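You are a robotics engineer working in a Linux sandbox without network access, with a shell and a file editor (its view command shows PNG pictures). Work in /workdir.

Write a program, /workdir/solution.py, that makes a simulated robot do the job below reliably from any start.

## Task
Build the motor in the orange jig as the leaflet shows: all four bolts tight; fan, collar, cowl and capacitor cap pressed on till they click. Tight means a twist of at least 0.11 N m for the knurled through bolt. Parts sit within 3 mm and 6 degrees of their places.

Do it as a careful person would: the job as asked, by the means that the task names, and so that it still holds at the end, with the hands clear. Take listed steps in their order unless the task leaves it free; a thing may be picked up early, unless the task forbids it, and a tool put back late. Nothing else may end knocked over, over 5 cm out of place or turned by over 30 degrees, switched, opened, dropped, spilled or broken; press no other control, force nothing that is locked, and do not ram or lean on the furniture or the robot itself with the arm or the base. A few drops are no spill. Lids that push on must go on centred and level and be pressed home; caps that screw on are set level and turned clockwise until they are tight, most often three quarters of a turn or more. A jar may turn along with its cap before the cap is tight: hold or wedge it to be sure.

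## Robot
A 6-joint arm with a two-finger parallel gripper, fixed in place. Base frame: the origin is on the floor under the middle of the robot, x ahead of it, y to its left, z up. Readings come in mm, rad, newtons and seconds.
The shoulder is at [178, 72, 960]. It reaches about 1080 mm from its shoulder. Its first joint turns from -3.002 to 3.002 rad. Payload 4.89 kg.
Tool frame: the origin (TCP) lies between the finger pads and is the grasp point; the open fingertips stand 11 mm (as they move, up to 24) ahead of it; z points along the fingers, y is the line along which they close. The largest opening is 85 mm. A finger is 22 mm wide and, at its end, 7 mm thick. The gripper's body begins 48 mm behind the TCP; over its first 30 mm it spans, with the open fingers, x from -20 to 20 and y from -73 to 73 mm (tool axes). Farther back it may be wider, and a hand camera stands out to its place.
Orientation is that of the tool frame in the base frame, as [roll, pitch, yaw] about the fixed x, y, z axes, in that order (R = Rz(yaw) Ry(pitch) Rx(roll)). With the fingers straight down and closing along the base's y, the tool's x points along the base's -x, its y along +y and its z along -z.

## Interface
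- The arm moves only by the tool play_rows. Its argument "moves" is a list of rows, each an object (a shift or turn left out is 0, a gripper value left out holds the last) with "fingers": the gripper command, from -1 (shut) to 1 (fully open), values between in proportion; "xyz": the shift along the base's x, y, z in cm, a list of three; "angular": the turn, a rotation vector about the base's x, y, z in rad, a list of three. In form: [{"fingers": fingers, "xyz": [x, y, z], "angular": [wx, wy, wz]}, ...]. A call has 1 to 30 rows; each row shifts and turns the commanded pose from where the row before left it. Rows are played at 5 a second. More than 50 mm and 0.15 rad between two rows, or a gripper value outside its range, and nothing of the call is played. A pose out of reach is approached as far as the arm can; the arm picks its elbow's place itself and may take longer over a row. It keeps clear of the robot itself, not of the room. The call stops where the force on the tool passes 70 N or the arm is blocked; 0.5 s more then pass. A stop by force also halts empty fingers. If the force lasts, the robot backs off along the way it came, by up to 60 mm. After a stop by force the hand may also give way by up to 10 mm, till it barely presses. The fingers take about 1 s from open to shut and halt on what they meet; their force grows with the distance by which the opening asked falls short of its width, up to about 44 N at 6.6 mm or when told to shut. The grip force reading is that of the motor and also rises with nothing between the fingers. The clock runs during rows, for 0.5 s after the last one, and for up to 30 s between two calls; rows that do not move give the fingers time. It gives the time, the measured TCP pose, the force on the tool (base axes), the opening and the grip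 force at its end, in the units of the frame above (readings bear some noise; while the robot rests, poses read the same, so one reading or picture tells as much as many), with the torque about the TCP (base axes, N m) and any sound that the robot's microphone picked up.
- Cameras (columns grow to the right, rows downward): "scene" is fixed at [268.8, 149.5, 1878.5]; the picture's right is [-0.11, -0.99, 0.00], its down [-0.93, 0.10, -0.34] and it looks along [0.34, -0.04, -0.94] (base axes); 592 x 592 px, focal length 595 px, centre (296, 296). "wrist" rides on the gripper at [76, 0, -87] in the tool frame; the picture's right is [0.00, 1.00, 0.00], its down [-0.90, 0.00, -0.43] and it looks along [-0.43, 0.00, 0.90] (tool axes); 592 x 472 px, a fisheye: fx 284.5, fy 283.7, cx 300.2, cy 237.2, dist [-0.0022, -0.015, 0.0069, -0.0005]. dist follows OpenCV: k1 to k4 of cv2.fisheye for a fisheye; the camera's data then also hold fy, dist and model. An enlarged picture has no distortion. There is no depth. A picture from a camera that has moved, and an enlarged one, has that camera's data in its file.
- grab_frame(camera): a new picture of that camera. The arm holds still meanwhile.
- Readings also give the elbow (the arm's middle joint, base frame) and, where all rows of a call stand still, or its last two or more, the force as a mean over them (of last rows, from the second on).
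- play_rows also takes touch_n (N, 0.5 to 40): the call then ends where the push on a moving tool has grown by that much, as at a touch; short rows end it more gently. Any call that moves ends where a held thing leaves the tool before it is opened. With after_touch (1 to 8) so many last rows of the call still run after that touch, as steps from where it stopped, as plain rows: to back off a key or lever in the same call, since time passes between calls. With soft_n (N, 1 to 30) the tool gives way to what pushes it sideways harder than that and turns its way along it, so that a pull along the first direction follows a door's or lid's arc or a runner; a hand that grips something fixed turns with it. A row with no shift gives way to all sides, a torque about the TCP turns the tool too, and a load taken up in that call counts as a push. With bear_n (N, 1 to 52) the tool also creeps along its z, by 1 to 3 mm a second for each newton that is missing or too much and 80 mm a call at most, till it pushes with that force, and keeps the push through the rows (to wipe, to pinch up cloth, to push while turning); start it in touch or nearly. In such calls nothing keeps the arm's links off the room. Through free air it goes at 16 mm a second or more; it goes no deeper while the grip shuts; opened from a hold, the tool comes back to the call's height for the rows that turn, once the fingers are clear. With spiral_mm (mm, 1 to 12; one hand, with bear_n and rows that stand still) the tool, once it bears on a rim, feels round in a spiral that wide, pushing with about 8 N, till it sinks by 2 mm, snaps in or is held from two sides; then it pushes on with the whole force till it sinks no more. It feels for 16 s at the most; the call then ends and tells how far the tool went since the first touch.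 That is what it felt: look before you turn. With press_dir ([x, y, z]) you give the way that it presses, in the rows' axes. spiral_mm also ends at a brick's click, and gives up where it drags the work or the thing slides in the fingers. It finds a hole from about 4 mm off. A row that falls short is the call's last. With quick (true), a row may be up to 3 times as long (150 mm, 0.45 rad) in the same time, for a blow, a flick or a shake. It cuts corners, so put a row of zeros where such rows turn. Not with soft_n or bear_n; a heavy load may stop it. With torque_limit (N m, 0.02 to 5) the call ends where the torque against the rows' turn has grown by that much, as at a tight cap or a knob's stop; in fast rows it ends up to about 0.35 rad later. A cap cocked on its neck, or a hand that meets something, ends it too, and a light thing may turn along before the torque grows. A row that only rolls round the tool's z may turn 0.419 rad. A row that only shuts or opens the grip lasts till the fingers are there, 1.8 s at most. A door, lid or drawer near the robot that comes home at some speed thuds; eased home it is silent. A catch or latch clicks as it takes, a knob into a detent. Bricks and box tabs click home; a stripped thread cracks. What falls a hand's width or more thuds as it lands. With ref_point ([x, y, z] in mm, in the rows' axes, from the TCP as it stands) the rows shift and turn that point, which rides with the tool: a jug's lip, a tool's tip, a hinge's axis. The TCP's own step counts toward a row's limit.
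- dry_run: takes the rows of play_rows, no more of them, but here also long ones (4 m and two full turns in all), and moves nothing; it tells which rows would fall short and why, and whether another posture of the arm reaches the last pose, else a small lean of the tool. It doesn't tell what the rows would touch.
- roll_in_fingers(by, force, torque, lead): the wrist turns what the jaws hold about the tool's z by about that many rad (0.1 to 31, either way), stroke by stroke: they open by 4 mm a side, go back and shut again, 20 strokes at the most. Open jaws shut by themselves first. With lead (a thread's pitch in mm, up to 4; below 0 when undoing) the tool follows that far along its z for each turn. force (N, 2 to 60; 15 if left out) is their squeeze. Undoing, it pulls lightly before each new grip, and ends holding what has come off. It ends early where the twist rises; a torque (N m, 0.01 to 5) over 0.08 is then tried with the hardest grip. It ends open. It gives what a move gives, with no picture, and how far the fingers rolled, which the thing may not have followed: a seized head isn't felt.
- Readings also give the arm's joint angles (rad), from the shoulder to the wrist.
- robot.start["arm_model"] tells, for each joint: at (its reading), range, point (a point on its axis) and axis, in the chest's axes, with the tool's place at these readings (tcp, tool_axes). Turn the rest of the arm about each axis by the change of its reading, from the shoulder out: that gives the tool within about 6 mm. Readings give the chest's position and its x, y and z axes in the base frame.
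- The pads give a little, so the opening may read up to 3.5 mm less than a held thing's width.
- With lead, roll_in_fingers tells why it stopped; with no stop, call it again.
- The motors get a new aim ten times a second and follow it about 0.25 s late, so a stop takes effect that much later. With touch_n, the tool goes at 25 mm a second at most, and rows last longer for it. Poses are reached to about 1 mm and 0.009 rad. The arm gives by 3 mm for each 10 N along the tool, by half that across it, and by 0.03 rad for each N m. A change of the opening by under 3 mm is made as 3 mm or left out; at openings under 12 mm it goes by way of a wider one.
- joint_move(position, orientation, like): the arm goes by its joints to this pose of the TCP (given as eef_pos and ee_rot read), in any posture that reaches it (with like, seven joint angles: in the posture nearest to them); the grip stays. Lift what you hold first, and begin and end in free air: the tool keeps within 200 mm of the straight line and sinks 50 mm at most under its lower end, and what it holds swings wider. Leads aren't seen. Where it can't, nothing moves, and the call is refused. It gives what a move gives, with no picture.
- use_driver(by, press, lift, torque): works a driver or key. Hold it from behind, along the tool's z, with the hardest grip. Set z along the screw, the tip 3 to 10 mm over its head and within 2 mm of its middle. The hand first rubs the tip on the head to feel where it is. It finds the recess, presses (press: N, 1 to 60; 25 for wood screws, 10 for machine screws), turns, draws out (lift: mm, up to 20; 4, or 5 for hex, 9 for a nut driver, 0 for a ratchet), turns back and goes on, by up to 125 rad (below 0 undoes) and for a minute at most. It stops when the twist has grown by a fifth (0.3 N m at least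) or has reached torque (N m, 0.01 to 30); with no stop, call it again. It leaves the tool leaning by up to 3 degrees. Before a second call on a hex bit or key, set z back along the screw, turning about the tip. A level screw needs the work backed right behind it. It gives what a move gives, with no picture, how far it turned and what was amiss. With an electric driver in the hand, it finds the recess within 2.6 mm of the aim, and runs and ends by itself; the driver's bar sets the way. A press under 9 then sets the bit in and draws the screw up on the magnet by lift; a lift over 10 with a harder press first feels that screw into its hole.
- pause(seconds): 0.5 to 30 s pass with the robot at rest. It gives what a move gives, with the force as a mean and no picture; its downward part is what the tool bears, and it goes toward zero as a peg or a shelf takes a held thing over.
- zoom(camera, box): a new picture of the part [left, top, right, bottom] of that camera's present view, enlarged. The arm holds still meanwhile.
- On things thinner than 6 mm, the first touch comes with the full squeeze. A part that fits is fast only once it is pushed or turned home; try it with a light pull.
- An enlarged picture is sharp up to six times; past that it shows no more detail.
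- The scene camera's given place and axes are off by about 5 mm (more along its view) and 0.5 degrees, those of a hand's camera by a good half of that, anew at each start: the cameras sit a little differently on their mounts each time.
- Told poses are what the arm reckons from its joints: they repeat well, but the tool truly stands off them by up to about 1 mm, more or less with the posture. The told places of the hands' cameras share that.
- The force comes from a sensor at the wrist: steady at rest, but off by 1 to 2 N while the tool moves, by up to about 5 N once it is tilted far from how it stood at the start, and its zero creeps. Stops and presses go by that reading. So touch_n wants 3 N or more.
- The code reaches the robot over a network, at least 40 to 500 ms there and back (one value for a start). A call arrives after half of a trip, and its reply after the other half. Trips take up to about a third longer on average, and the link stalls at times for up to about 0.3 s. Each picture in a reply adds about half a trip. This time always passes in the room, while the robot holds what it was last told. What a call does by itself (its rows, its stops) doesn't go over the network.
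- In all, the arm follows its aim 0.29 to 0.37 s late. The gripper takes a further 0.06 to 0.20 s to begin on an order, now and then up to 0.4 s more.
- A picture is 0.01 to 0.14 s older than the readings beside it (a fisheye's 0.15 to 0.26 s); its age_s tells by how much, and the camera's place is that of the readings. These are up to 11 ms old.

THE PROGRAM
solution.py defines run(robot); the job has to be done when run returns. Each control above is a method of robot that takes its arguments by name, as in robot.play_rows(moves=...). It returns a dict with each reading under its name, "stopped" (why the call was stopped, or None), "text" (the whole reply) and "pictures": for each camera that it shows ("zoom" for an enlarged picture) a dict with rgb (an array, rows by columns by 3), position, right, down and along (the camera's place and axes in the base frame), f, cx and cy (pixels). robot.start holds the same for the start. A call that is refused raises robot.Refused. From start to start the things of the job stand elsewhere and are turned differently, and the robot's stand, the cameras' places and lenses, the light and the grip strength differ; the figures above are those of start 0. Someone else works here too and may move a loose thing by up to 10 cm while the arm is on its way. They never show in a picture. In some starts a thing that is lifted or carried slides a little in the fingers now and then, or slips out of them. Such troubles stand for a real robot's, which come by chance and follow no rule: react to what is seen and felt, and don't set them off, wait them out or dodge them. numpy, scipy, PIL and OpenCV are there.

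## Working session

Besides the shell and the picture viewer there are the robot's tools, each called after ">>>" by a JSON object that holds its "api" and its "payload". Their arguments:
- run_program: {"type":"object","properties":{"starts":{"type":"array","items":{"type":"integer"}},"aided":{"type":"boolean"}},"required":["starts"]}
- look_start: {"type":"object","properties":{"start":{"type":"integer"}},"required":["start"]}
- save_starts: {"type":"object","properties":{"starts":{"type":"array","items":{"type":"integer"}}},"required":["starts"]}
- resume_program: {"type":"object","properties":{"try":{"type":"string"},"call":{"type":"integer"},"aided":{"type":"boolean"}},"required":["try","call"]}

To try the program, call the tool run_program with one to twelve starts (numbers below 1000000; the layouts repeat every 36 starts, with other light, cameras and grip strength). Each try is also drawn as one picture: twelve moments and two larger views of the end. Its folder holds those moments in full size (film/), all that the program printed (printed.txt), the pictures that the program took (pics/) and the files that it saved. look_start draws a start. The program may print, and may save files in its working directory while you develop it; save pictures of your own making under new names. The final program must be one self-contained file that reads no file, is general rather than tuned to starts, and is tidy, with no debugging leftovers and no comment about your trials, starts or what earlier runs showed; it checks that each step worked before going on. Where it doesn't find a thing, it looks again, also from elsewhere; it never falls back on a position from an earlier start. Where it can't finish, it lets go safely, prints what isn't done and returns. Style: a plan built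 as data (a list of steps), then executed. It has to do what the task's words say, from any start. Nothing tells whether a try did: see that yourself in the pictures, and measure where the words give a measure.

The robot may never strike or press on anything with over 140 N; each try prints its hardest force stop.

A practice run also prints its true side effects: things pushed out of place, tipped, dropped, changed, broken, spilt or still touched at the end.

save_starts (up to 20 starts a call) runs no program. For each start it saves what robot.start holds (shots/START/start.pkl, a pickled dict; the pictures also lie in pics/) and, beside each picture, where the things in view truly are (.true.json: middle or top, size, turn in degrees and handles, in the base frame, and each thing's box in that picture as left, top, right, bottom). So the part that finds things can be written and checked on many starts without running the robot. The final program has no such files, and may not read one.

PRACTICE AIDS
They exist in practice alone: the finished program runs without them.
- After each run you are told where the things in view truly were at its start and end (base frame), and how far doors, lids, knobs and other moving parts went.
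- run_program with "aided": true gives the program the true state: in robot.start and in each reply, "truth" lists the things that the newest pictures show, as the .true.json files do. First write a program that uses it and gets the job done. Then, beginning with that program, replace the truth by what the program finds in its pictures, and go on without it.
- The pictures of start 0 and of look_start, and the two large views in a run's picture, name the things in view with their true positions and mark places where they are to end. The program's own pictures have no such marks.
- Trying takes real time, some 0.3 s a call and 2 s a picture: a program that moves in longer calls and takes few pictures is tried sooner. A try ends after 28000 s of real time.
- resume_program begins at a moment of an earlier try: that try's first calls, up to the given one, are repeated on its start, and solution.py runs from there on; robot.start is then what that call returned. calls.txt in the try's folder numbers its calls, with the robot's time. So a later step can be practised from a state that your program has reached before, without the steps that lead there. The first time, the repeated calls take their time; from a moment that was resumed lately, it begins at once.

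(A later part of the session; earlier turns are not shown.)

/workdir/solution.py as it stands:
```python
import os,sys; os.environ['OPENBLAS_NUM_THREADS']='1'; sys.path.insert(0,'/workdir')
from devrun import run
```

```bash
cd /workdir && cp old/built_046.py solution.py && ls -lt | head -15 && ls runs | tail -20
```

```text
total 35460
-rw-r--r--   1 agent agent    97486 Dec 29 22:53 solution.py
drwxr-xr-x 220 agent agent    12288 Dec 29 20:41 runs
-rw-r--r--   1 agent agent     1551 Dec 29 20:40 faults.json
-rw-r--r--   1 agent agent     1063 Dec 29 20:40 t37.py
-rw-r--r--   1 agent agent      941 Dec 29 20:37 t36.py
-rw-r--r--   1 agent agent      924 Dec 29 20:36 t35.py
-rw-r--r--   1 agent agent      838 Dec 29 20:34 t34.py
-rw-r--r--   1 agent agent      850 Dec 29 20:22 t33.py
drwxr-xr-x   2 agent agent     4096 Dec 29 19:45 __pycache__
-rw-r--r--   1 agent agent      486 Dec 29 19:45 res341.py
-rw-r--r--   1 agent agent     2737 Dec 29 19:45 t30.py
-rw-r--r--   1 agent agent     1274 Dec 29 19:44 t32.py
-rw-r--r--   1 agent agent      802 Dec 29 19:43 t31.py
048_start344
048_start345
048_start346
048_start347
048_start349
048_start350
048_start351
050_start341
051_start360
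051_start363
051_start365
051_start369
051_start371
051_start374
051_start377
051_start379
051_start381
051_start385
051_start389
051_start392
```

```bash
cd /workdir && cat src/head.txt src/a_arm.py src/b_shapes.py
```

```text
"""Builds the fan motor in the orange jig, as the leaflet shows.

The hand's camera finds every thing by its colours and measures it by fitting a model of its edges. PLAN lists the
steps; each checks its own outcome, and is tried again, with a new search for its part, if that is not right.
"""
from dataclasses import dataclass

import cv2
import numpy as np
from scipy.optimize import least_squares
from scipy.spatial.transform import Rotation

# ---------------------------------------------------------------- poses
# Lengths are in mm and angles in rad. A pose is a 4 x 4 matrix in the base frame.

UP = np.array([0.0, 0.0, 1.0])
FINGERS_DOWN = np.diag([-1.0, 1.0, -1.0])


class Trouble(Exception):
    """A step did not work out."""


class Dropped(Trouble):
    """What the fingers held has left them."""


def unit(v):
    return v / np.maximum(np.linalg.norm(v, axis=-1, keepdims=True), 1e-9)


def wrap(angle, period=2 * np.pi):
    return (angle + period / 2) % period - period / 2


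def level(angle):
    """The horizontal unit vector with this bearing."""
    return np.array([np.cos(angle), np.sin(angle), 0.0])


def turn(vector):
    return Rotation.from_rotvec(vector).as_matrix()


def turn_vector(matrix):
    return Rotation.from_matrix(matrix).as_rotvec()


def pose(place=(0, 0, 0), axes=np.eye(3)):
    result = np.eye(4)
    result[:3, :3], result[:3, 3] = axes, place
    return result


def upright(place, yaw=0.0):
    return pose(place, turn(yaw * UP))


def shifted(start, by):
    return pose(start[:3, 3] + by, start[:3, :3])


def apply(frame, points):
    return np.asarray(points, float) @ frame[:3, :3].T + frame[:3, 3]


def inverse(frame):
    return pose(-frame[:3, :3].T @ frame[:3, 3], frame[:3, :3].T)


def yaw_and_lean(axes):
    """Splits a turn into one about the vertical and the lean (a rotation vector) before it."""
    yaw = np.arctan2(axes[1, 0] - axes[0, 1], axes[0, 0] + axes[1, 1])
    return yaw, turn_vector(turn(-yaw * UP) @ axes)


def yaw_of(frame):
    return yaw_and_lean(frame[:3, :3])[0]


def lean_of(frame):
    return np.arccos(np.clip(frame[2, 2], -1, 1))


def hand_axes(heading, tilt=0.0):
    """Fingers down with the camera looking along the heading; a tilt swings the fingers that way."""
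    return turn(heading * UP) @ turn([0, -tilt, 0]) @ FINGERS_DOWN


# ---------------------------------------------------------------- the arm

WRIST_BACK, WRIST_LINK, WRIST_ASIDE, ARM_REACH = 242.0, 100.0, 127.0, 805.0
UPPER_ARM, FOREARM, LINK_RADIUS = 425.0, 392.0, 70.0
MAX_ROLL = 2.85
FULL_OPENING = 85.0


def tip_ahead(opening):
    """How far the fingertips stand ahead of the TCP."""
    return np.interp(opening, [0, 12, 25, 42, 53, 64, 75, 85], [24, 24.2, 23.9, 22.3, 20.4, 17.8, 14.6, 11])


def finger_command(opening):
    return float(np.clip(2 * opening / FULL_OPENING - 1, -1, 1))


class Arm:
    """The robot's controls, with the newest readings."""

    def __init__(self, robot):
        self.robot = robot
        self.shoulder = np.array(robot.start["arm_model"]["point"][0]) + robot.start["chest position"]
        self.clicks, self.loaded = 0, False
        self.note(robot.start)

    def note(self, reply):
        self.reply = reply  # dev
        self.tool = pose(reply["eef_pos"], Rotation.from_euler("xyz", reply["ee_rot"]).as_matrix())
        self.force = np.array(reply["wrist_force"], float)  # dev
        self.opening = reply["width"]
        heard = reply.get("heard", "")
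        self.clicks += ("snap" in heard or "click" in heard) - ("pop" in heard)
        return reply

    @property
    def place(self):
        return self.tool[:3, 3]

    def play(self, rows, **options):
        """Plays the rows; returns why they were stopped, or None."""
        for first in range(0, len(rows), 30):
            reply = self.note(self.robot.play_rows(moves=rows[first:first + 30], **options))
            if self.loaded and "left the tool" in (reply["stopped"] or ""):
                raise Dropped("a part slipped out of the fingers")
            if reply["stopped"]:
                return reply["stopped"]
        return None

    def rest(self, seconds=0.5):
        self.note(self.robot.pause(seconds=seconds))

    def set_opening(self, opening):
        self.play([{"fingers": finger_command(opening)}])

    def wrist(self, tool):
        """The two wrist joints' centres and the axis of the arm's plane for a tool pose."""
        outer = tool[:3, 3] - WRIST_BACK * tool[:3, 2]
        x, y, _ = outer - self.shoulder
        bearing = np.arctan2(y, x) - np.arcsin(min(WRIST_ASIDE / np.hypot(x, y), 1))
        aside = level(bearing + np.pi / 2)
        return outer, outer - WRIST_LINK * unit(np.cross(tool[:3, 2], aside)), aside

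    def links(self, tool):
        """Balls (x, y, z, radius) that cover the wrist and the forearm for a tool pose."""
        outer, inner, aside = self.wrist(tool)
        end = inner - WRIST_ASIDE * aside
        stretch, inward = np.linalg.norm(self.shoulder - end), unit(self.shoulder - end)
        cosine = np.clip((FOREARM ** 2 + stretch ** 2 - UPPER_ARM ** 2) / (2 * FOREARM * stretch), -1, 1)
        to_elbow = cosine * inward + np.sqrt(1 - cosine ** 2) * np.cross(aside, inward)
        centres = np.vstack([np.linspace(outer, inner, 4), np.linspace(inner, end - 15 * aside, 5)[1:],
                             end + np.arange(35, 200, 35)[:, None] * to_elbow])
        return np.c_[centres, np.full(len(centres), LINK_RADIUS)]

    def roll(self, tool):
        """The last joint's angle for a tool pose."""
        outer, inner, _ = self.wrist(tool)
        ahead = unit(outer - inner)
        return np.arctan2(ahead @ tool[:3, 1], -ahead @ tool[:3, 0])

    def reaches(self, tool):
        _, inner, aside = self.wrist(tool)
        stretch = np.linalg.norm(inner - WRIST_ASIDE * aside - self.shoulder)
        return 200 < stretch < ARM_REACH and abs(self.roll(tool)) < MAX_ROLL

    def way(self, goal, count, start=None):
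        """Poses from the start to the goal, turning the way round that the last joint allows."""
        start = self.tool if start is None else start
        (h0, lean0), (h1, lean1) = (yaw_and_lean(t[:3, :3] @ FINGERS_DOWN) for t in (start, goal))
        b0, b1 = (np.arctan2(t[1, 3], t[0, 3]) for t in (start, goal))
        swing = self.roll(start) - self.roll(goal) + b1 - b0
        swing += wrap(h1 - h0 - swing)
        return [pose(start[:3, 3] * (1 - s) + goal[:3, 3] * s,
                     turn((h0 + s * swing) * UP) @ turn(lean0 * (1 - s) + lean1 * s) @ FINGERS_DOWN)
                for s in np.linspace(0, 1, count + 1)]

    @staticmethod
    def rows_through(poses, step, swing):
        """Rows that lead through these poses, evenly paced."""
        spins = [turn_vector(b[:3, :3] @ a[:3, :3].T) for a, b in zip(poses, poses[1:])]
        shifts = [b[:3, 3] - a[:3, 3] for a, b in zip(poses, poses[1:])]
        costs = [max(np.linalg.norm(d) / step, np.linalg.norm(w) / swing, 1e-6) for d, w in zip(shifts, spins)]
        marks = np.r_[0, np.cumsum(costs)]
        rows, last = [], poses[0]
        for mark in np.linspace(0, marks[-1], int(np.ceil(marks[-1])) + 1)[1:]:
            k = min(np.searchsorted(marks, mark, "right") - 1, len(costs) - 1)
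            s = (mark - marks[k]) / costs[k]
            here = pose(poses[k][:3, 3] + s * shifts[k], turn(s * spins[k]) @ poses[k][:3, :3])
            rows.append(row(here[:3, 3] - last[:3, 3], turn_vector(here[:3, :3] @ last[:3, :3].T)))
            last = here
        return rows

    def follow(self, legs, step=40.0, swing=0.14, opening=None):
        """Moves through free air along each list of poses, and comes to rest after each."""
        rows, last = [], self.tool
        for leg in legs:
            rows += self.rows_through([last, *leg], step, swing) + [row()]
            last = leg[-1]
        if opening is not None:
            rows[0]["fingers"] = finger_command(opening)
        stopped = self.play(rows)
        if stopped:
            raise Trouble("the arm was stopped on its way: " + stopped)

    def move(self, goal, **pace):
        self.follow([self.way(goal, 12)[1:]], **pace)

    def trim(self, goal, within=0.55):
        """Closes the last millimetre sideways. The arm skips smaller steps, so it swings out and back."""
        for _ in range(3):
            miss = (goal[:3, 3] - self.place) * [1, 1, 0]
            if np.linalg.norm(miss) < within:
                return
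            self.play([row(miss + 1.5 * unit(miss)), row(-1.5 * unit(miss)), row()])

    def feel(self, by, force=4.0, step=3.0, **options):
        """Shifts the tool in a straight line; returns whether a touch ended that early."""
        count = max(1, int(np.ceil(np.linalg.norm(by) / step)))
        return self.play([row(np.asarray(by) / count)] * count, touch_n=force, **options) is not None

    def shift(self, by, step=20.0):
        count = max(1, int(np.ceil(np.linalg.norm(by) / step)))
        return self.play([row(np.asarray(by) / count)] * count)


def row(shift=(0, 0, 0), spin=(0, 0, 0)):
    return {"xyz": [float(v) / 10 for v in shift], "angular": [float(v) for v in spin]}
from a_arm import *  # dev

# ---------------------------------------------------------------- the things' shapes
# Each has its origin under the middle of its foot, with z along its axis.


def ring(z, radius, centre=(0, 0), arc=(0, 2 * np.pi), least=5):
    """Points and directions along a circular edge."""
    count = int(np.clip((arc[1] - arc[0]) * radius / 1.5, least, 36 * (arc[1] - arc[0]) / (2 * np.pi) + 1))
    a = arc[0] + (np.arange(count) + 0.5) / count * (arc[1] - arc[0])
    return np.stack([centre[0] + radius * np.cos(a), centre[1] + radius * np.sin(a), z + 0 * a,
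                     -np.sin(a), np.cos(a), 0 * a], 1)


def line(start, end, count=10):
    start, end = np.array(start, float), np.array(end, float)
    return np.c_[np.linspace(start, end, count), np.tile(unit(end - start), (count, 1))]


def fourfold(*edges):
    edges = np.vstack(edges)
    return np.vstack([np.c_[edges[:, :3] @ r.T, edges[:, 3:] @ r.T]
                      for r in (turn(k * np.pi / 2 * UP) for k in range(4))])


def square(z, half, straight):
    return fourfold(line((half, -straight, z), (half, straight, z), 12))


def block(z0, z1, half_x, half_y, centre=(0, 0), corner=0.0):
    return [*centre, half_x, half_y, corner, z0, z1]


def drum(z0, z1, radius, centre=(0, 0)):
    return block(z0, z1, radius, radius, centre, radius)


def distance_to(solids, points):
    """Signed distance from points to the nearest of these blocks and drums."""
    nearest = np.full(points.shape[:-1], np.inf)
    x, y, z = points[..., 0], points[..., 1], points[..., 2]
    for cx, cy, half_x, half_y, corner, z0, z1 in solids:
        dx, dy = np.abs(x - cx) - half_x + corner, np.abs(y - cy) - half_y + corner
        side = np.hypot(np.maximum(dx, 0), np.maximum(dy, 0)) + np.minimum(np.maximum(dx, dy), 0) - corner
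        high = np.maximum(z0 - z, z - z1)
        nearest = np.minimum(nearest, np.hypot(np.maximum(side, 0), np.maximum(high, 0))
                             + np.minimum(np.maximum(side, high), 0))
    return nearest


class Shape:
    """edges: what a camera sees of it; solids: the room it takes; colours (z, radius from, to, colour): rings
    round its axis; flanks (radius, z0, z1): round sides seen in outline; period: the turn after which it looks
    the same (0 if it is round); toppled (z, radius, slope, colours): its thickest place, the slope of its axis
    and the colours round that place when it lies on its side."""

    def __init__(self, edges, solids, colours, flanks=(), period=0.0, toppled=None):
        self.edges, self.solids, self.flanks = np.vstack(edges), np.array(solids, float), flanks
        self.colours, self.period, self.toppled = colours, period, toppled
        self.height = self.solids[:, 6].max()
        self.radius = max(np.hypot(abs(s[0]) + s[2] - s[4], abs(s[1]) + s[3] - s[4]) + s[4] for s in self.solids)
        self.slender = bool(self.height > 6 * self.radius)

    def outline(self, eye):
        """The edges that are seen from this point of the shape's own frame."""
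        edges = [self.edges]
        for radius, z0, z1 in self.flanks:
            spread = np.arccos(min(radius / max(np.hypot(eye[0], eye[1]), 1e-6), 1))
            if np.hypot(eye[0], eye[1]) > 0.2 * abs(eye[2] - z1) and spread > 0.5:
                for side in (-spread, spread):
                    foot = radius * level(np.arctan2(eye[1], eye[0]) + side)
                    edges.append(line(foot + z0 * UP, foot + z1 * UP, int(np.clip((z1 - z0) / 2.5, 4, 16))))
        edges = np.vstack(edges)
        return edges[~hidden(self.solids, edges[:, :3], eye)]

    def hull(self):
        return np.vstack([surface(solid) for solid in self.solids])


def surface(solid):
    """Points on the surface of a block or drum."""
    cx, cy, half_x, half_y, corner, z0, z1 = solid
    count = 16 if corner > 16 else 8
    a = (np.arange(count) + 0.5) * 2 * np.pi / count
    rim = np.c_[cx + np.sign(np.cos(a)) * (half_x - corner) + corner * np.cos(a),
                cy + np.sign(np.sin(a)) * (half_y - corner) + corner * np.sin(a)]
    rim = np.vstack([rim, (rim + np.roll(rim, 1, 0)) / 2]) if half_x - corner > 20 else rim
    return np.vstack([np.c_[rim, np.full(len(rim), z)] for z in np.linspace(z0, z1, int((z1 - z0) / 25) + 2)])


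def hidden(solids, points, eye):
    """Whether the solids stand between each point and the eye."""
    solids, rays = np.asarray(solids, float), unit(eye - points)
    low = np.r_[(solids[:, :2] - solids[:, 2:4]).min(0), solids[:, 5].min()]
    high = np.r_[(solids[:, :2] + solids[:, 2:4]).max(0), solids[:, 6].max()]
    crossings = np.sort([(corner - points) / (rays + 1e-9) for corner in (low, high)], 0)
    gone = np.maximum(crossings[0].max(1), 0) + 1.2
    leaves = np.minimum(crossings[1].min(1), np.linalg.norm(eye - points, axis=1))
    blocked = np.zeros(len(points), bool)
    for _ in range(14):
        going = np.flatnonzero((gone < leaves) & ~blocked)
        if not len(going):
            break
        room = distance_to(solids, points[going] + gone[going, None] * rays[going])
        blocked[going] = room < -0.15
        gone[going] += np.maximum(room, 0) + 1.5
    return blocked


QUARTER, LYING = np.pi / 2, 0.8
BOLT_HOLES = [(33, 33), (-33, 33), (-33, -33), (33, -33)]
PINS = [(38, 0), (0, 38), (-38, 0), (0, -38)]
CUP = (63.0, 0.0)
RACK_SLOTS = [(54.0 + 32 * k, 0.0) for k in range(4)]

SHAPES = {
    "jig": Shape(
        [square(6, 64, 48),
         fourfold(*(line((x, s * 28, 41), (x, s * 40, 41), 4) for x in (45.5, 50) for s in (-1, 1)))],
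        [block(0, 6, 64, 64, corner=4)]
        + [solid for i in (-1, 1) for j in (-1, 1) for solid in (
            block(0, 34, 12, 12, (38 * i, 38 * j)), drum(0, 10, 5, (58 * i, 58 * j)),
            block(0, 41, 3.8, 8, (46.2 * i, 34 * j)), block(0, 41, 8, 3.8, (34 * i, 46.2 * j)))],
        [(6, 30, 60, "orange"), (6, 88, 100, "not orange")], period=QUARTER),
    "rack": Shape(
        [ring(52, 5.4), square(52, 20, 17), *(line((25, y, 40), (160, y, 40), 36) for y in (-20, 20))],
        [block(0, 52, 20, 20), block(0, 40, 94, 20, (74, 0)), block(0, 6, 116, 11, (74, 0))],
        [(52, 0, 4, "dark"), (52, 7, 18, "wood")], period=2 * np.pi),
    "rest": Shape(
        [line((-18, y, 3), (18, y, 3)) for y in (-25, 25)] + [line((x, -23, 3), (x, 23, 3)) for x in (-20, 20)]
        + [line((s * 13.5, y, 14), (s * 17, y, 14), 3) for y in (-5, 5) for s in (-1, 1)],
        [block(0, 3, 20, 25), block(0, 14, 18, 5)], [(3, 13, 20, "wood"), (3, 33, 38, "not wood")], period=np.pi),
    "leaflet": Shape(
        [line((0, -200, 0), (0, 200, 0), 30), line((163, -200, 260), (163, 200, 260), 30)]
        + [line((8, y, 13), (155, y, 247), 20) for y in (-210, 210)],
        [block(0, 26 * (k + 1), 163 - 16.3 * k, 210, (163, 0)) for k in range(10)], [], period=2 * np.pi),
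    "front shield": Shape(
        [square(8, 42, 34), fourfold(ring(8, 2.8, (33, 33))), ring(18, 20), ring(18, 16.8), ring(13, 7)],
        [block(0, 8, 42, 42, corner=6), drum(0, 13, 20)] + [drum(0, 14, 2, pin) for pin in PINS],
        [(8, 24, 39, "pale"), (13, 0, 4, "not pale"), (8, 58, 66, "not pale")], period=QUARTER),
    "rear shield": Shape(
        [square(3.2, 46, 37), square(8, 42, 34), fourfold(ring(8, 3, (33, 33)), ring(8, 2.4, (38, 0))),
         ring(20, 5.95), ring(20, 19)],
        [block(0, 3.2, 46, 46, corner=7), block(0, 8, 42, 42, corner=6), drum(0, 20, 20)],
        [(8, 24, 39, "pale"), (20, 8, 17, "pale"), (20, 0, 4, "not pale"), (8, 62, 70, "not pale")], period=QUARTER),
    "stator": Shape(
        [square(68, 42, 34), fourfold(ring(68, 3, (33, 33))), ring(68, 34), ring(34, 15.5, CUP), ring(34, 14.3, CUP)],
        [block(0, 68, 42, 42, corner=6), drum(0, 34, 15.5, CUP), block(0, 53, 7, 22, (-49, 0))]
        + [drum(0, 74, 2, pin) for pin in PINS],
        [(68, 35, 41, "teal"), (66, 0, 30, "not teal")], period=2 * np.pi),
    "cowl": Shape(
        [square(37.5, 45.5, 34), ring(56.5, 18),
         fourfold(*(ring(37.5, r, arc=(0.22, QUARTER - 0.22)) for r in (29.5, 32.8, 36, 39.3)))],
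        [block(0, 37.5, 45.5, 45.5, corner=10), drum(0, 57.5, 18)],
        [(57.5, 0, 16, "teal"), (37.5, 40, 45, "teal"), (37.5, 62, 70, "not teal")], period=QUARTER),
    "fan": Shape(
        [ring(21.8, 4.1), ring(21.8, 10.05), ring(1.8, 34.05)], [drum(0, 1.8, 34), drum(0, 21.8, 10)],
        [(4, 14, 32, "pale"), (2, 37, 43, "not pale"), (21.8, 0, 3, "not pale")]),
    "rotor": Shape(
        [ring(z, r) for z, r in ((1.2, 3.7), (2.7, 4.7), (51, 17.3), (54, 20.3), (84.9, 20.4), (88, 17.4), (88, 4.7),
                                 (125.7, 4.6), (155.6, 3.95), (157.7, 2.65))],
        [drum(2.7, 125.7, 4.7), drum(54, 84.9, 20.3), drum(51, 88, 17.3), drum(1.2, 155.6, 3.8), drum(0, 157.7, 2.6)],
        [(88, 7, 16, "grey"), (70, 27, 33, "not grey")],
        [(4.75, 4, 48), (20.3, 55, 84), (4.7, 90, 123), (3.85, 128, 154)],
        toppled=(69, 20.4, 0.0, [(24, 0, 16, "grey"), (24, 31, 38, "not grey")])),
    "bearing": Shape(
        [ring(9, r) for r in (5.9, 7.62, 11.76, 14.2)], [drum(0, 9, 15)],
        [(9, 8.4, 11, "red"), (9, 12.6, 14.2, "not red"), (9, 0, 6.6, "not red")]),
    "washer": Shape(
        [ring(2, 5.3), ring(2, 12), ring(0, 12)], [drum(0, 2, 12)],
        [(2, 6.1, 7.4, "red"), (2, 8, 11, "red"), (2, 14, 17, "not red"), (2, 0, 3, "not red")]),
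    "sleeve": Shape(
        [ring(19, 5.9), ring(19, 8.02), ring(0, 8)], [drum(0, 19, 8)],
        [(19, 6, 7.8, "brass"), (19, 0, 4, "dark"), (19, 14, 18, "not brass")], [(8, 2, 17)],
        toppled=(9.5, 8, 0.0, [(8, 0, 7, "brass"), (8, 15, 19, "not brass")])),
    "collar": Shape(
        [ring(9, 4.92), ring(9, 8.52), ring(8.2, 4.1), ring(0, 8.5)], [drum(0, 9, 8.5)],
        [(9, 5, 7.8, "black"), (9, 0, 3.5, "dark"), (5, 12, 16, "not grey")], [(8.5, 1.5, 7.5)],
        toppled=(4.5, 8.5, 0.0, [(8.5, 0, 4, "black"), (8.5, 13, 17, "not grey")])),
    "cap": Shape(
        [ring(14.3, 12), ring(12.8, 13.5), ring(0, 13.5)], [drum(0, 12.8, 13.5), drum(0, 14.3, 12)],
        [(14.3, 0, 11, "black"), (7, 18, 22, "not grey")], [(13.5, 2, 11)],
        toppled=(7, 13.5, 0.0, [(13.5, 0, 6.5, "black"), (13.5, 19, 23, "not grey")])),
    "capacitor": Shape(
        [ring(55, 9.2), ring(53.5, 10.6), ring(48, 12.5), ring(42, 12.5), ring(34, 12.5), ring(0, 12.5)],
        [drum(0, 48, 12.5), drum(0, 53.5, 10.6), drum(0, 55, 9.2)],
        [(55, 0, 8, "grey"), (55, 19, 23, "not grey")], [(12.5, 4, 46)],
        toppled=(24, 12.5, 0.0, [(12.5, 0, 9, "grey"), (12.5, 34, 40, "not grey")])),
    "bolt": Shape(
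        [ring(93.1, 6.57), ring(92.1, 7.32), ring(80.8, 7.37), ring(14.2, 2.4, least=36), ring(0, 2.45, least=36)],
        [drum(0, 81, 2.3), drum(80.8, 92.1, 7.35), drum(80.8, 93.1, 6.55)],
        [(93.1, 0, 5.5, "grey")], [(2.45, 2, 13), (2.23, 16, 76), (7.45, 82, 91)],
        toppled=(86.5, 7.8, 0.062, [(8, 0, 5.5, "grey"), (8, 13, 17, "not grey")])),
}
```

```bash
cd /workdir && cat src/c_vision.py src/d_bench.py
```

```text
from b_shapes import *  # dev

# ---------------------------------------------------------------- pictures


def ramp(value, low, high):
    return np.clip((value - low) / (high - low), 0, 1)


def sample(image, pixels):
    """The image's values between pixels; zero outside it."""
    flat = pixels.reshape(-1, 2).astype(np.float32)
    table = np.pad(flat, ((0, -len(flat) % 512), (0, 0))).reshape(-1, 512, 2)
    values = cv2.remap(image, table, None, cv2.INTER_LINEAR).reshape(table.size // 2, -1)[:len(flat)]
    return values.reshape(pixels.shape[:-1] + image.shape[2:])


def told_pose(picture):
    u, _, vt = np.linalg.svd(np.array([picture["right"], picture["down"], picture["along"]]).T)
    return pose(picture["position"], u @ vt)


def screened(screens, points, eye):
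    """Whether any of the screens, each a pose and its solids, stands between each point and the eye."""
    blocked = np.zeros(len(points), bool)
    for frame, solids in screens:
        blocked |= hidden(solids, apply(inverse(frame), points), apply(inverse(frame), eye))
    return blocked


class View:
    """A pinhole picture from a camera at this pose. `screens` are the things that may be in the way."""

    def __init__(self, picture, camera, screens=()):
        self.camera, self.screens = camera, list(screens)
        self.f, self.centre = picture["f"], np.array([picture["cx"], picture["cy"]]) - 0.5
        self.rgb = picture["rgb"]
        self.tones = np.sqrt(self.rgb.astype(np.float32) / 255 + 0.02)
        self.smooth = cv2.GaussianBlur(self.tones, (0, 0), 0.8)
        self.cache = {}

    @property
    def eye(self):
        return self.camera[:3, 3]

    def pixels(self, points):
        seen = (points - self.eye) @ self.camera[:3, :3]
        return seen[..., :2] / np.maximum(seen[..., 2:], 1.0) * self.f + self.centre

    def on_level(self, pixels, z):
        rays = np.concatenate([(pixels - self.centre) / self.f, np.ones(pixels.shape[:-1] + (1,))], -1)
        rays = rays @ self.camera[:3, :3].T
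        return self.eye + rays * ((z - self.eye[2]) / np.minimum(rays[..., 2], -0.05))[..., None]

    def grain(self, point):
        """The size of a pixel at this point."""
        return max((point - self.eye) @ self.camera[:3, 2], 1.0) / self.f

    def shows(self, points, border=3):
        pixels = self.pixels(points)
        seen = ((pixels > border) & (pixels < np.array(self.rgb.shape[1::-1]) - 1 - border)).all(-1)
        return seen & ~screened(self.screens, points, self.eye)

    def directions(self, blur):
        """Per pixel, the doubled direction of the edge there, of length up to 1."""
        if blur not in self.cache:
            image = cv2.GaussianBlur(self.tones, (0, 0), blur)
            gx, gy = (cv2.Sobel(image, cv2.CV_32F, *d) * (blur + 0.5) / 8 for d in ((1, 0), (0, 1)))
            xx, yy, xy = (gx * gx).sum(2), (gy * gy).sum(2), (gx * gy).sum(2)
            power = xx + yy + 1e-9
            weight = 1 / (power + 0.035 * np.sqrt(power))
            self.cache[blur] = np.dstack([(xx - yy) * weight, 2 * xy * weight])
        return self.cache[blur]

    def colour(self, name):
        """How far each pixel has this colour, judged against the brown of the table."""
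        if "grey" not in self.cache:
            log = np.log(self.rgb.astype(np.float32) + 8)
            tone = np.dstack([log.mean(2), log[..., 0] - log[..., 1], log[..., 1] - log[..., 2]])
            some = tone[::6, ::6].reshape(-1, 3)
            brown = some[(some[:, 1] > 0.1) & (some[:, 1] < 0.48) & (some[:, 2] > 0.08) & (some[:, 2] < 0.42)]
            light, red, yellow = np.moveaxis(tone - np.median(brown if len(brown) > 100 else some, 0), 2, 0)
            teal = ramp(red, -0.36, -0.5)
            grey = ramp(red, -0.08, -0.16) * ramp(yellow, 0.04, -0.04) * (1 - teal)
            dark = ramp(light, -0.25, -0.65)
            self.cache.update(
                grey=grey, teal=teal, dark=dark, pale=grey * ramp(light, 0.0, 0.2),
                black=np.maximum(grey * ramp(light, 0.3, 0.05), ramp(light, -0.5, -0.8)),
                red=ramp(red, 0.15, 0.35) * ramp(yellow, 0.16, 0.04),
                orange=ramp(red, 0.1, 0.22) * ramp(yellow, 0.06, 0.16),
                wood=ramp(yellow, 0.04, 0.1) * ramp(red, 0.16, 0.08) * ramp(light, -0.1, 0.1),
                brass=ramp(yellow, 0.08, 0.25) * ramp(red, 0.3, 0.18))
        return 1 - self.cache[name[4:]] if name.startswith("not ") else self.cache[name]

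    def bare(self, near):
        """Which pixels show none of the known things, these being about as far off as that point."""
        bare = np.ones(self.rgb.shape[:2], np.float32)
        for frame, solids in self.screens[1:]:
            for solid in solids:
                cv2.fillConvexPoly(bare, cv2.convexHull(self.pixels(apply(frame, surface(solid))).astype(np.int32)), 0)
        return cv2.erode(bare, np.ones((int(6 / self.grain(near)) + 1,) * 2))

    def spots(self, colours, foot, cell, count, apart=False):
        """The likeliest places, at this level, for the middle of these rings of colour: (score, place).
        With `apart`, the innermost colour counts only beside the known things."""
        size = np.array(self.rgb.shape[1::-1]) - 1
        middle = self.on_level(size / 2, foot)
        corners = self.on_level(size * np.array([[0, 0], [0, 1], [1, 0], [1, 1]]), foot)
        half = int(min(np.abs(corners - middle).max(), 250 * (1 + cell / 2)) / cell)
        corner, scores = middle - [half * cell, half * cell, 0], 1.0
        lens = np.array([[self.f, 0, self.centre[0]], [0, self.f, self.centre[1]], [0, 0, 1]]) @ self.camera[:3, :3].T
        for k, (z, inner, outer, name) in enumerate(colours):
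            image = self.colour(name) * (self.bare(middle) if apart and not k else 1)
            warp = lens @ np.c_[[cell, 0, 0], [0, cell, 0], corner + z * UP - self.eye]
            plan = cv2.warpPerspective(image, warp, (2 * half, 2 * half), flags=cv2.INTER_LINEAR | cv2.WARP_INVERSE_MAP)
            marks = cell * np.arange(-int(outer / cell) - 1, int(outer / cell) + 2)
            radius = np.hypot(*np.meshgrid(marks, marks))
            weights = ramp(radius - inner, -cell / 2, cell / 2) * ramp(outer - radius, -cell / 2, cell / 2)
            scores = scores * cv2.filter2D(plan, -1, weights / weights.sum())
        rows, columns = np.nonzero((scores == cv2.dilate(scores, np.ones((15, 15)))) & (scores > 0.08))
        return [(scores[rows[k], columns[k]], corner + cell * np.array([columns[k], rows[k], 0]))
                for k in np.argsort(-scores[rows, columns])[:count]]

    def streaks(self, name, z, length):
        """The thin, straight streaks of this colour and length beside the known things, with the same ground on
        both sides, the longest first: their two ends at this level."""
        image, middle = self.colour(name), self.on_level(np.array(self.rgb.shape[1::-1]) / 2, z)
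        least = int(length / self.grain(middle))
        thin = (image * self.bare(middle) > 0.5) & (cv2.blur(image, (least // 2,) * 2) < 0.4)
        lines, found = cv2.HoughLinesP(thin.astype(np.uint8), 1, 0.01, 2 * least // 3, None, least, least / 6), []
        for start, end in [] if lines is None else self.on_level(lines.reshape(-1, 2, 2), z):
            points, aside = np.linspace(start, end, 15), length / 4 * unit(np.cross(UP, end - start))
            left, right = (np.median(sample(self.smooth, self.pixels(points + side * aside)), 0) for side in (1, -1))
            if np.linalg.norm(unit(left) - unit(right)) < 0.025:
                found.append(np.array([start, end]))
        return sorted(found, key=lambda ends: -np.linalg.norm(ends[1] - ends[0]))

    def edges_of(self, shape, at):
        """The shape's edge points that this picture shows, their directions (base frame) and their share of all.
        The rings of a lying shape are seen edge on; of their points that fall together only one counts."""
        edges = shape.outline(apply(inverse(at), self.eye))
        if lean_of(at) > LYING:
            cells = np.round(self.pixels(apply(at, edges[:, :3])) * self.grain(at[:3, 3]) / 1.5) @ [1, 1e4]
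            edges = edges[np.sort(np.unique(cells, return_index=True)[1])]
        points, along = apply(at, edges[:, :3]), edges[:, 3:] @ at[:3, :3].T
        seen = self.shows(points)
        return points[seen], along[seen], seen.mean() if len(seen) else 0.0

    def across(self, points, along):
        step = unit(self.pixels(points + 0.05 * along) - self.pixels(points))
        return np.stack([step[..., 1], -step[..., 0]], -1)

    def match(self, points, along, shifts, blur):
        """How well these edges agree with the picture, for each shift."""
        nx, ny = self.across(points, along).T
        found = sample(self.directions(blur), self.pixels(points + shifts[:, None]))
        return (found[..., 0] * (nx * nx - ny * ny) + found[..., 1] * 2 * nx * ny).mean(1)

    def nearest_edges(self, points, along, reach):
        """Where the picture has an edge within so many pixels across each point, and whether it is a clear one."""
        start, normal = self.pixels(points), self.across(points, along)
        steps = np.arange(-reach - 1, reach + 1.01, 0.5)
        profile = sample(self.smooth, start[:, None] + steps[:, None] * normal[:, None])
        slope, steps = np.linalg.norm(profile[:, 2:] - profile[:, :-2], axis=-1), steps[1:-1]
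        peak = (slope[:, 1:-1] >= slope[:, :-2]) & (slope[:, 1:-1] >= slope[:, 2:])
        best = (peak * np.sqrt(slope[:, 1:-1]) * np.exp(-(steps[1:-1] / reach) ** 2)).argmax(1) + 1
        k = np.arange(len(best))
        before, top, after = slope[k, best - 1], slope[k, best], slope[k, best + 1]
        offset = steps[best] + np.clip(0.25 * (before - after) / np.minimum(before - 2 * top + after, -1e-6), -0.5, 0.5)
        return start + offset[:, None] * normal, normal, peak[k, best - 1] & (top > 0.008)


def grid(span, step, axes=np.eye(3)[:2]):
    """Shifts along these axes, up to the span on each."""
    marks = [np.arange(-np.ceil(s / step), np.ceil(s / step) + 1) * step for s in np.broadcast_to(span, len(axes))]
    return np.stack(np.meshgrid(*marks), -1).reshape(-1, len(axes)) @ axes


def search(views, shape, guesses, span, axes=np.eye(3)[:2], keep=1):
    """The best of these poses, shifted by up to the span so that the shape's edges match the pictures."""
    grains = np.array([view.grain(apply(guesses[0], [0, 0, shape.height / 2])) for view in views])
    pixels = np.max(span) / grains.min()
    blur = float(np.round(2 * np.clip(pixels / 10, 1, 4) if len(axes) < 3 else np.clip(pixels / 1.8, 2, 16)) / 2)
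    shifts, found = grid(span, 1.2 * blur * grains.min(), axes), []
    for guess in guesses:
        scores = np.zeros(len(shifts))
        for view in views:
            points, along, shown = view.edges_of(shape, guess)
            if len(points) > 8:
                some = slice(None, None, 1 + int(min(blur / 2, len(points) / 70)))
                scores += view.match(points[some], along[some], shifts, blur) * min(1.0, shown / 0.5)
        found.append((scores.max(), shifted(guess, shifts[scores.argmax()] * (scores.max() > 0))))
    best = [at for _, at in sorted(found, key=lambda item: -item[0])[:keep]]
    return [search(views, shape, [at], 1.5 * blur * grains.min(), axes)[0] for at in best] if blur > 1.5 else best


def nudged(start, change, pivot=np.zeros(3), axes=np.eye(3)):
    """The pose shifted by change[:3] and turned by change[3:] about the pivot, both along these axes."""
    spin = turn(axes @ change[3:])
    return pose(pivot + axes @ change[:3] + spin @ (start[:3, 3] - pivot), spin @ start[:3, :3])


def fit(views, shape, start, spread, axes=np.eye(3), reaches=(4, 3, 2)):
    """Draws the shape's edges onto those in the pictures. `spread` tells how far the start may be off (shifts
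    and turns along the axes). Returns the pose and the share of the edges that were found where they should be."""
    spread, change = np.array(spread, float), np.zeros(6)
    pivot, at, share = apply(start, [0, 0, shape.edges[:, 2].mean()]), start, 0.0
    for reach in reaches:
        found, count, shown = [], 0, 0.0
        for view in views:
            points, along, part = view.edges_of(shape, at)
            if len(points) > 8:
                pixels, normal, clear = view.nearest_edges(points, along, reach)
                found.append((view, apply(inverse(at), points[clear]), pixels[clear], normal[clear]))
                count, shown = count + len(points), max(shown, part)
        if sum(len(item[1]) for item in found) < 8:
            return start, 0.0

        def misses(change):
            trial = nudged(start, change, pivot, axes)
            return np.concatenate([((v.pixels(apply(trial, p)) - u) * n).sum(1) for v, p, u, n in found])

        change = settle(misses, change, spread, 0.2 * reach, 120 * len(found))
        at = nudged(start, change, pivot, axes)
        share = (np.abs(misses(change)) < 0.8).sum() / count * min(1.0, shown / 0.5)
    return at, share


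def settle(misses, change, spread, tolerance, trust):
    """Least squares that pay little heed to misses beyond the tolerance."""
    steps = np.diag(np.tile([1e-2] * 3 + [1e-4] * 3, len(change) // 6))
    for _ in range(4):
        miss = misses(change)
        slopes = np.stack([(misses(change + step) - miss) / step.sum() for step in steps], 1)
        weight = trust / len(miss) / (1 + (miss / tolerance) ** 2)
        change = change - np.linalg.solve(slopes.T @ (weight[:, None] * slopes) + np.diag(spread ** -2),
                                          slopes.T @ (weight * miss) + change / spread ** 2)
    return change


def calibrate(views, shape, start):
    """The error of the camera's mount, and the shape's pose, from several views of a thing that stands still."""
    spread, change = np.array([4, 4, 6, 0.01, 0.01, 0.01, 20, 20, 20, 0.001, 0.001, 0.1]), np.zeros(12)
    guesses, believed = [], [view.camera for view in views]
    for view in views:
        depths = [shifted(start, step * unit(view.eye - start[:3, 3])) for step in range(-15, 16, 3)]
        guesses.append(fit([view], shape, search([view], shape, depths, 8)[0], (5, 5, 5, 0.005, 0.005, 0.05))[0])
    for reach in (2, 3, 2):
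        found = []
        for view, guess in zip(views, guesses):
            points, along, _ = view.edges_of(shape, guess)
            pixels, normal, clear = view.nearest_edges(points, along, reach)
            found.append((view, apply(inverse(guess), points[clear]), pixels[clear], normal[clear]))

        def misses(change):
            at = nudged(start, change[6:], start[:3, 3])
            for view, camera in zip(views, believed):
                view.camera = camera @ nudged(np.eye(4), change[:6])
            return np.concatenate([((v.pixels(apply(at, p)) - u) * n).sum(1) for v, p, u, n in found])

        for tolerance in (10, 2, 0.7):
            change = settle(misses, change, spread, tolerance, 30 * len(views))
        share = (np.abs(misses(change)) < 1).mean()
        guesses = [nudged(start, change[6:], start[:3, 3])] * len(views)
    return nudged(np.eye(4), change[:6]), guesses[0], share
from c_vision import *  # dev

# ---------------------------------------------------------------- the bench and the room on it

REST_HEIGHT, BOLT_SOCKET, ROTOR_SOCKET, RACK_FLOOR = 14.0, 36.0, 48.0, 4.0


class Thing:
    """loose: a part that is yet to be fitted; astray: not surely at `at`; socket: how deep it stands in a hole;
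    turned: how far it has been screwed in; in_vain: the styles of grasp that have failed on it."""

    def __init__(self, kind, at, loose=True, socket=0.0):
        self.kind, self.at, self.loose, self.socket = kind, at, loose, socket
        self.astray, self.turned, self.in_vain = False, 0.0, []

    @property
    def shape(self):
        return SHAPES[self.kind]

    @property
    def middle(self):
        return apply(self.at, [0, 0, self.shape.height / 2])

    @property
    def lying(self):
        return bool(lean_of(self.at) > LYING)

    @property
    def shine(self):
        """The share of its edges that it may fail to show: the slender parts mirror what is round them."""
        return 0.07 * self.shape.slender * (1 + self.lying)


def hand_balls(opening, tip):
    """Balls (x, y, z, radius in the tool frame) that cover the gripper and its camera."""
    half = opening / 2
    outline = np.array([(13, -49, 18), (half, tip - 38, 18), (half, tip - 37, 11), (half, tip, 11), (half + 7, tip, 11),
                        (half + 14, tip - 6, 11), (half + 14, tip - 28, 11), (half + 31, tip - 42, 14),
                        (half + 31, tip - 56, 14), (63 + opening / 10, -63 - opening / 4, 14)])
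    finger = np.vstack([np.linspace(a, b, int(np.linalg.norm((b - a)[:2]) / 5) + 1, endpoint=False)
                        for a, b in zip(outline, outline[1:])])
    balls = [(across * wide, side * y, z, 0) for y, z, wide in finger for side in (-1, 1) for across in (-1, 0, 1)]
    balls += [(0, y, z, 20) for y in (-36, -18, 0, 18, 36) for z in (-69, -90)]
    balls += [(x, y, -98, 16) for x in (-36, 58, 83) for y in (-24, -8, 8, 24)]
    return np.array(balls + [(0, 0, z, 42) for z in range(-125, -230, -25)], float)


def finger_solids(opening):
    """What hides things from the hand's camera (tool frame)."""
    tip = tip_ahead(opening)
    return [block(-110, -49, 21, 40)] + [solid for side in (-1, 1) for solid in (
        block(tip - 38, tip + 0.5, 12, 4.5, (0, side * (opening / 2 + 3.5))),
        block(tip - 45, tip - 3, 12, 8, (0, side * (opening / 2 + 8))),
        block(tip - 60, tip - 35, 15, 16, (0, side * (opening / 2 + 16))))]


def carried(balls, frames):
    """These balls at each of the frames."""
    frames = np.asarray(frames)
    centres = balls[:, :3] @ np.swapaxes(frames[:, :3, :3], 1, 2) + frames[:, None, :3, 3]
    return np.concatenate([centres, np.broadcast_to(balls[:, 3:], centres.shape[:2] + (1,))], -1)


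class Bench:
    """What is known to stand on the table. The jig's pose, with x away from the robot, is the table's frame."""

    def __init__(self, jig):
        self.frame, self.table, self.things = jig, jig[2, 3], [Thing("jig", jig, loose=False)]

    def add(self, *details):
        self.things.append(Thing(*details))
        return self.things[-1]

    def all(self, kind):
        return [thing for thing in self.things if thing.kind == kind]

    def one(self, kind):
        return self.all(kind)[0]

    def others(self, *left_out):
        return [thing for thing in self.things if thing not in left_out]

    def screens(self, *left_out):
        return [(thing.at, thing.shape.solids) for thing in self.others(*left_out) if not thing.astray]

    def spans(self, points, margin=0.0):
        """Whether the points lie over the part of the table that is worked on."""
        x, y, _ = np.moveaxis(apply(inverse(self.frame), points), -1, 0)
        return (x > margin - 250) & (x < 380 - margin) & (np.abs(y) < 600 - margin)

    @staticmethod
    def room(balls, things, enough):
        """For each set of balls, the least gap to these things."""
        gaps = np.full(balls.shape[:-1], float(enough))
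        for thing in things:
            local, radii = apply(inverse(thing.at), balls[..., :3]), balls[..., 3]
            near = ((np.hypot(local[..., 0], local[..., 1]) < thing.shape.radius + radii + enough)
                    & (local[..., 2] < thing.shape.height + radii + enough))
            if near.any():
                gaps[near] = np.minimum(gaps[near], distance_to(thing.shape.solids, local[near]) - radii[near])
        return gaps.min(-1)

    def gap(self, point):
        return self.room(np.r_[point, 0][None], self.things, 50)

    def admits(self, shape, at):
        """Whether such a thing can be there without passing through the others; if it lies, it may sag into them."""
        hull = shape.hull()
        if lean_of(at) > LYING:
            hull[:, :2] = hull[:, :2].clip(-6, 6)
        return self.room(np.c_[apply(at, hull), np.zeros(len(hull))], self.things, 1) > -4

    def holds_up(self, thing, at):
        """Whether the thing, in this pose, would lean on another one without sinking into the table."""
        hull = np.pad(apply(at, thing.shape.hull()), ((0, 0), (0, 1)))
        return self.headroom(hull) > -2 and self.room(hull, self.others(thing), 9) < 8

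    def on_rest(self, thing):
        return any(np.linalg.norm(apply(rest.at, REST_HEIGHT * UP) - thing.middle) < 6 for rest in self.all("rest"))

    def ledges(self, point):
        """The heights over the table at which a part may lie round this point: on a small one, or on a broad top."""
        return sorted({9} | {round(thing.at[2, 3] - self.table + solid[6]) for thing in self.things
                       for solid in thing.shape.solids if solid[2:4].min() > 17 and thing.kind != "leaflet"
                       and not thing.lying and np.linalg.norm((thing.middle - point)[:2]) < thing.shape.radius + 40})

    def open_spots(self, thing, shoulder):
        """Roomy places on the table, near the thing and within easy reach."""
        spots = apply(self.frame, grid((180, 450), 30))
        spots = spots[self.spans(spots, 85) & (np.abs(np.linalg.norm((spots - shoulder)[:, :2], axis=1) - 600) < 170)]
        room = self.room(np.c_[spots, np.zeros(len(spots))][:, None], self.others(thing), 130)
        distance = np.linalg.norm(spots - thing.middle, axis=1)
        return spots[np.argsort(np.abs(distance - 150) - 6 * room)[:3]]

    def headroom(self, balls):
        return (balls[..., 2] - balls[..., 3]).min(-1) - self.table


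# ---------------------------------------------------------------- grasps

# Over a part's end: the width gripped, and how high above its foot the fingertips come.
END_GRIPS = {"front shield": (40, 9.8), "bearing": (30, 3), "stator": (84, 35), "rotor": (7.8, 133),
             "sleeve": (16, 8), "washer": (24, -2.5), "rear shield": (40, 10), "bolt": (14.8, 82),
             "fan": (20, 12.5), "collar": (17, 2), "cowl": (36, 40), "capacitor": (25, 37), "cap": (27, 3)}
# Across a part that lies: the width, the place along its axis, how far the fingers pass the axis, and how much
# less sure that hold is.
SIDE_GRIPS = {"rotor": [(40.6, 70, 14, 0), (40.6, 68, 8, 0), (9.6, 102, 9, 4), (9.6, 36, 9, 4), (40.6, 69, 3, 7)],
              "sleeve": [(16, 12, 6, 0)], "capacitor": [(25, 41, 10.5, 0), (25, 26, 7, 1), (25, 10, 7, 1)],
              "collar": [(17, 4, 7, 0), (17, 5.5, 6, 1)], "cap": [(27, 5, 10, 0), (27, 7.5, 8, 1)],
              "bolt": [(14.8, 87, 5.5, 0), (14.8, 87, 3.5, 0), (4.6, 62, 3.5, 4), (4.6, 35, 2.8, 4)]}
# By two end faces of a part that lies: the width, the place along its axis, and how far the fingers pass the axis.
FACE_GRIPS = {"rotor": [(37, 69.5, -7)], "bolt": [(12.3, 87, -3.2)], "sleeve": [(19, 9.5, 5.2), (19, 9.5, 1.6)],
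              "capacitor": [(55, 27.5, 8), (55, 27.5, 2.5)], "collar": [(9, 4.5, 5.5), (9, 4.5, 1.7)],
              "cap": [(14.3, 7, 8.8), (14.3, 7, 2.7)]}
HEADROOM = 1.2


class Grasp:
    """A way to hold a part: `hand` is the tool's pose in the part's frame. The tool comes from the part's upper
    end, turned by the azimuth and pitched away from its axis; `aside` moves the pads off the part's middle;
    `play` is how much wider than the part the fingers open."""

    def __init__(self, azimuth, pitch, width, height, beyond=None, drawback=0.0, aside=0.0, play=9.0):
        axes, tip = hand_axes(0, pitch), tip_ahead(width)
        corners = np.array([[-11, 0, tip], [11, 0, tip]]) @ axes.T
        if beyond is None:
            crossing = axes @ [7 * np.clip(pitch / 0.5, -1, 1), 0, tip]
            place = [aside - crossing[0], 0, height - corners[:, 2].min()]
        else:
            side = np.sign(pitch)
            crossing = axes @ [-11 * side * np.clip(2 - abs(pitch) / (np.pi / 4), -1, 1), 0, tip]
            place = [side * (beyond - (side * corners[:, 0]).max()), 0, height - crossing[2]]
        self.hand = upright([0, 0, 0], azimuth) @ pose(place, axes)
        self.width, self.pitch, self.aside, self.drawback = width, pitch, aside, drawback
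        self.opening, self.style = min(width + play, FULL_OPENING), (pitch, height, aside)
        self.balls = hand_balls(self.opening, tip)
        self.pads = np.array([(x, side * width / 2, tip, 0) for x in (-11, -5, 0, 5, 11) for side in (-1, 1)])


def endwise_grasp(azimuth, grip, aside, roll):
    """A grasp of a lying part with the fingers closing along its axis."""
    grasp = Grasp(azimuth, QUARTER, *grip, 4.0, aside)
    grasp.hand = grasp.hand @ upright([0, 0, 0], roll) @ pose([aside, 0, 0])
    return grasp


def backed(tool, by):
    """The tool drawn back along its own axis."""
    return shifted(tool, -by * tool[:3, 2])


def tilt_of(tool):
    return np.arccos(np.clip(-tool[2, 2], -1, 1))
```

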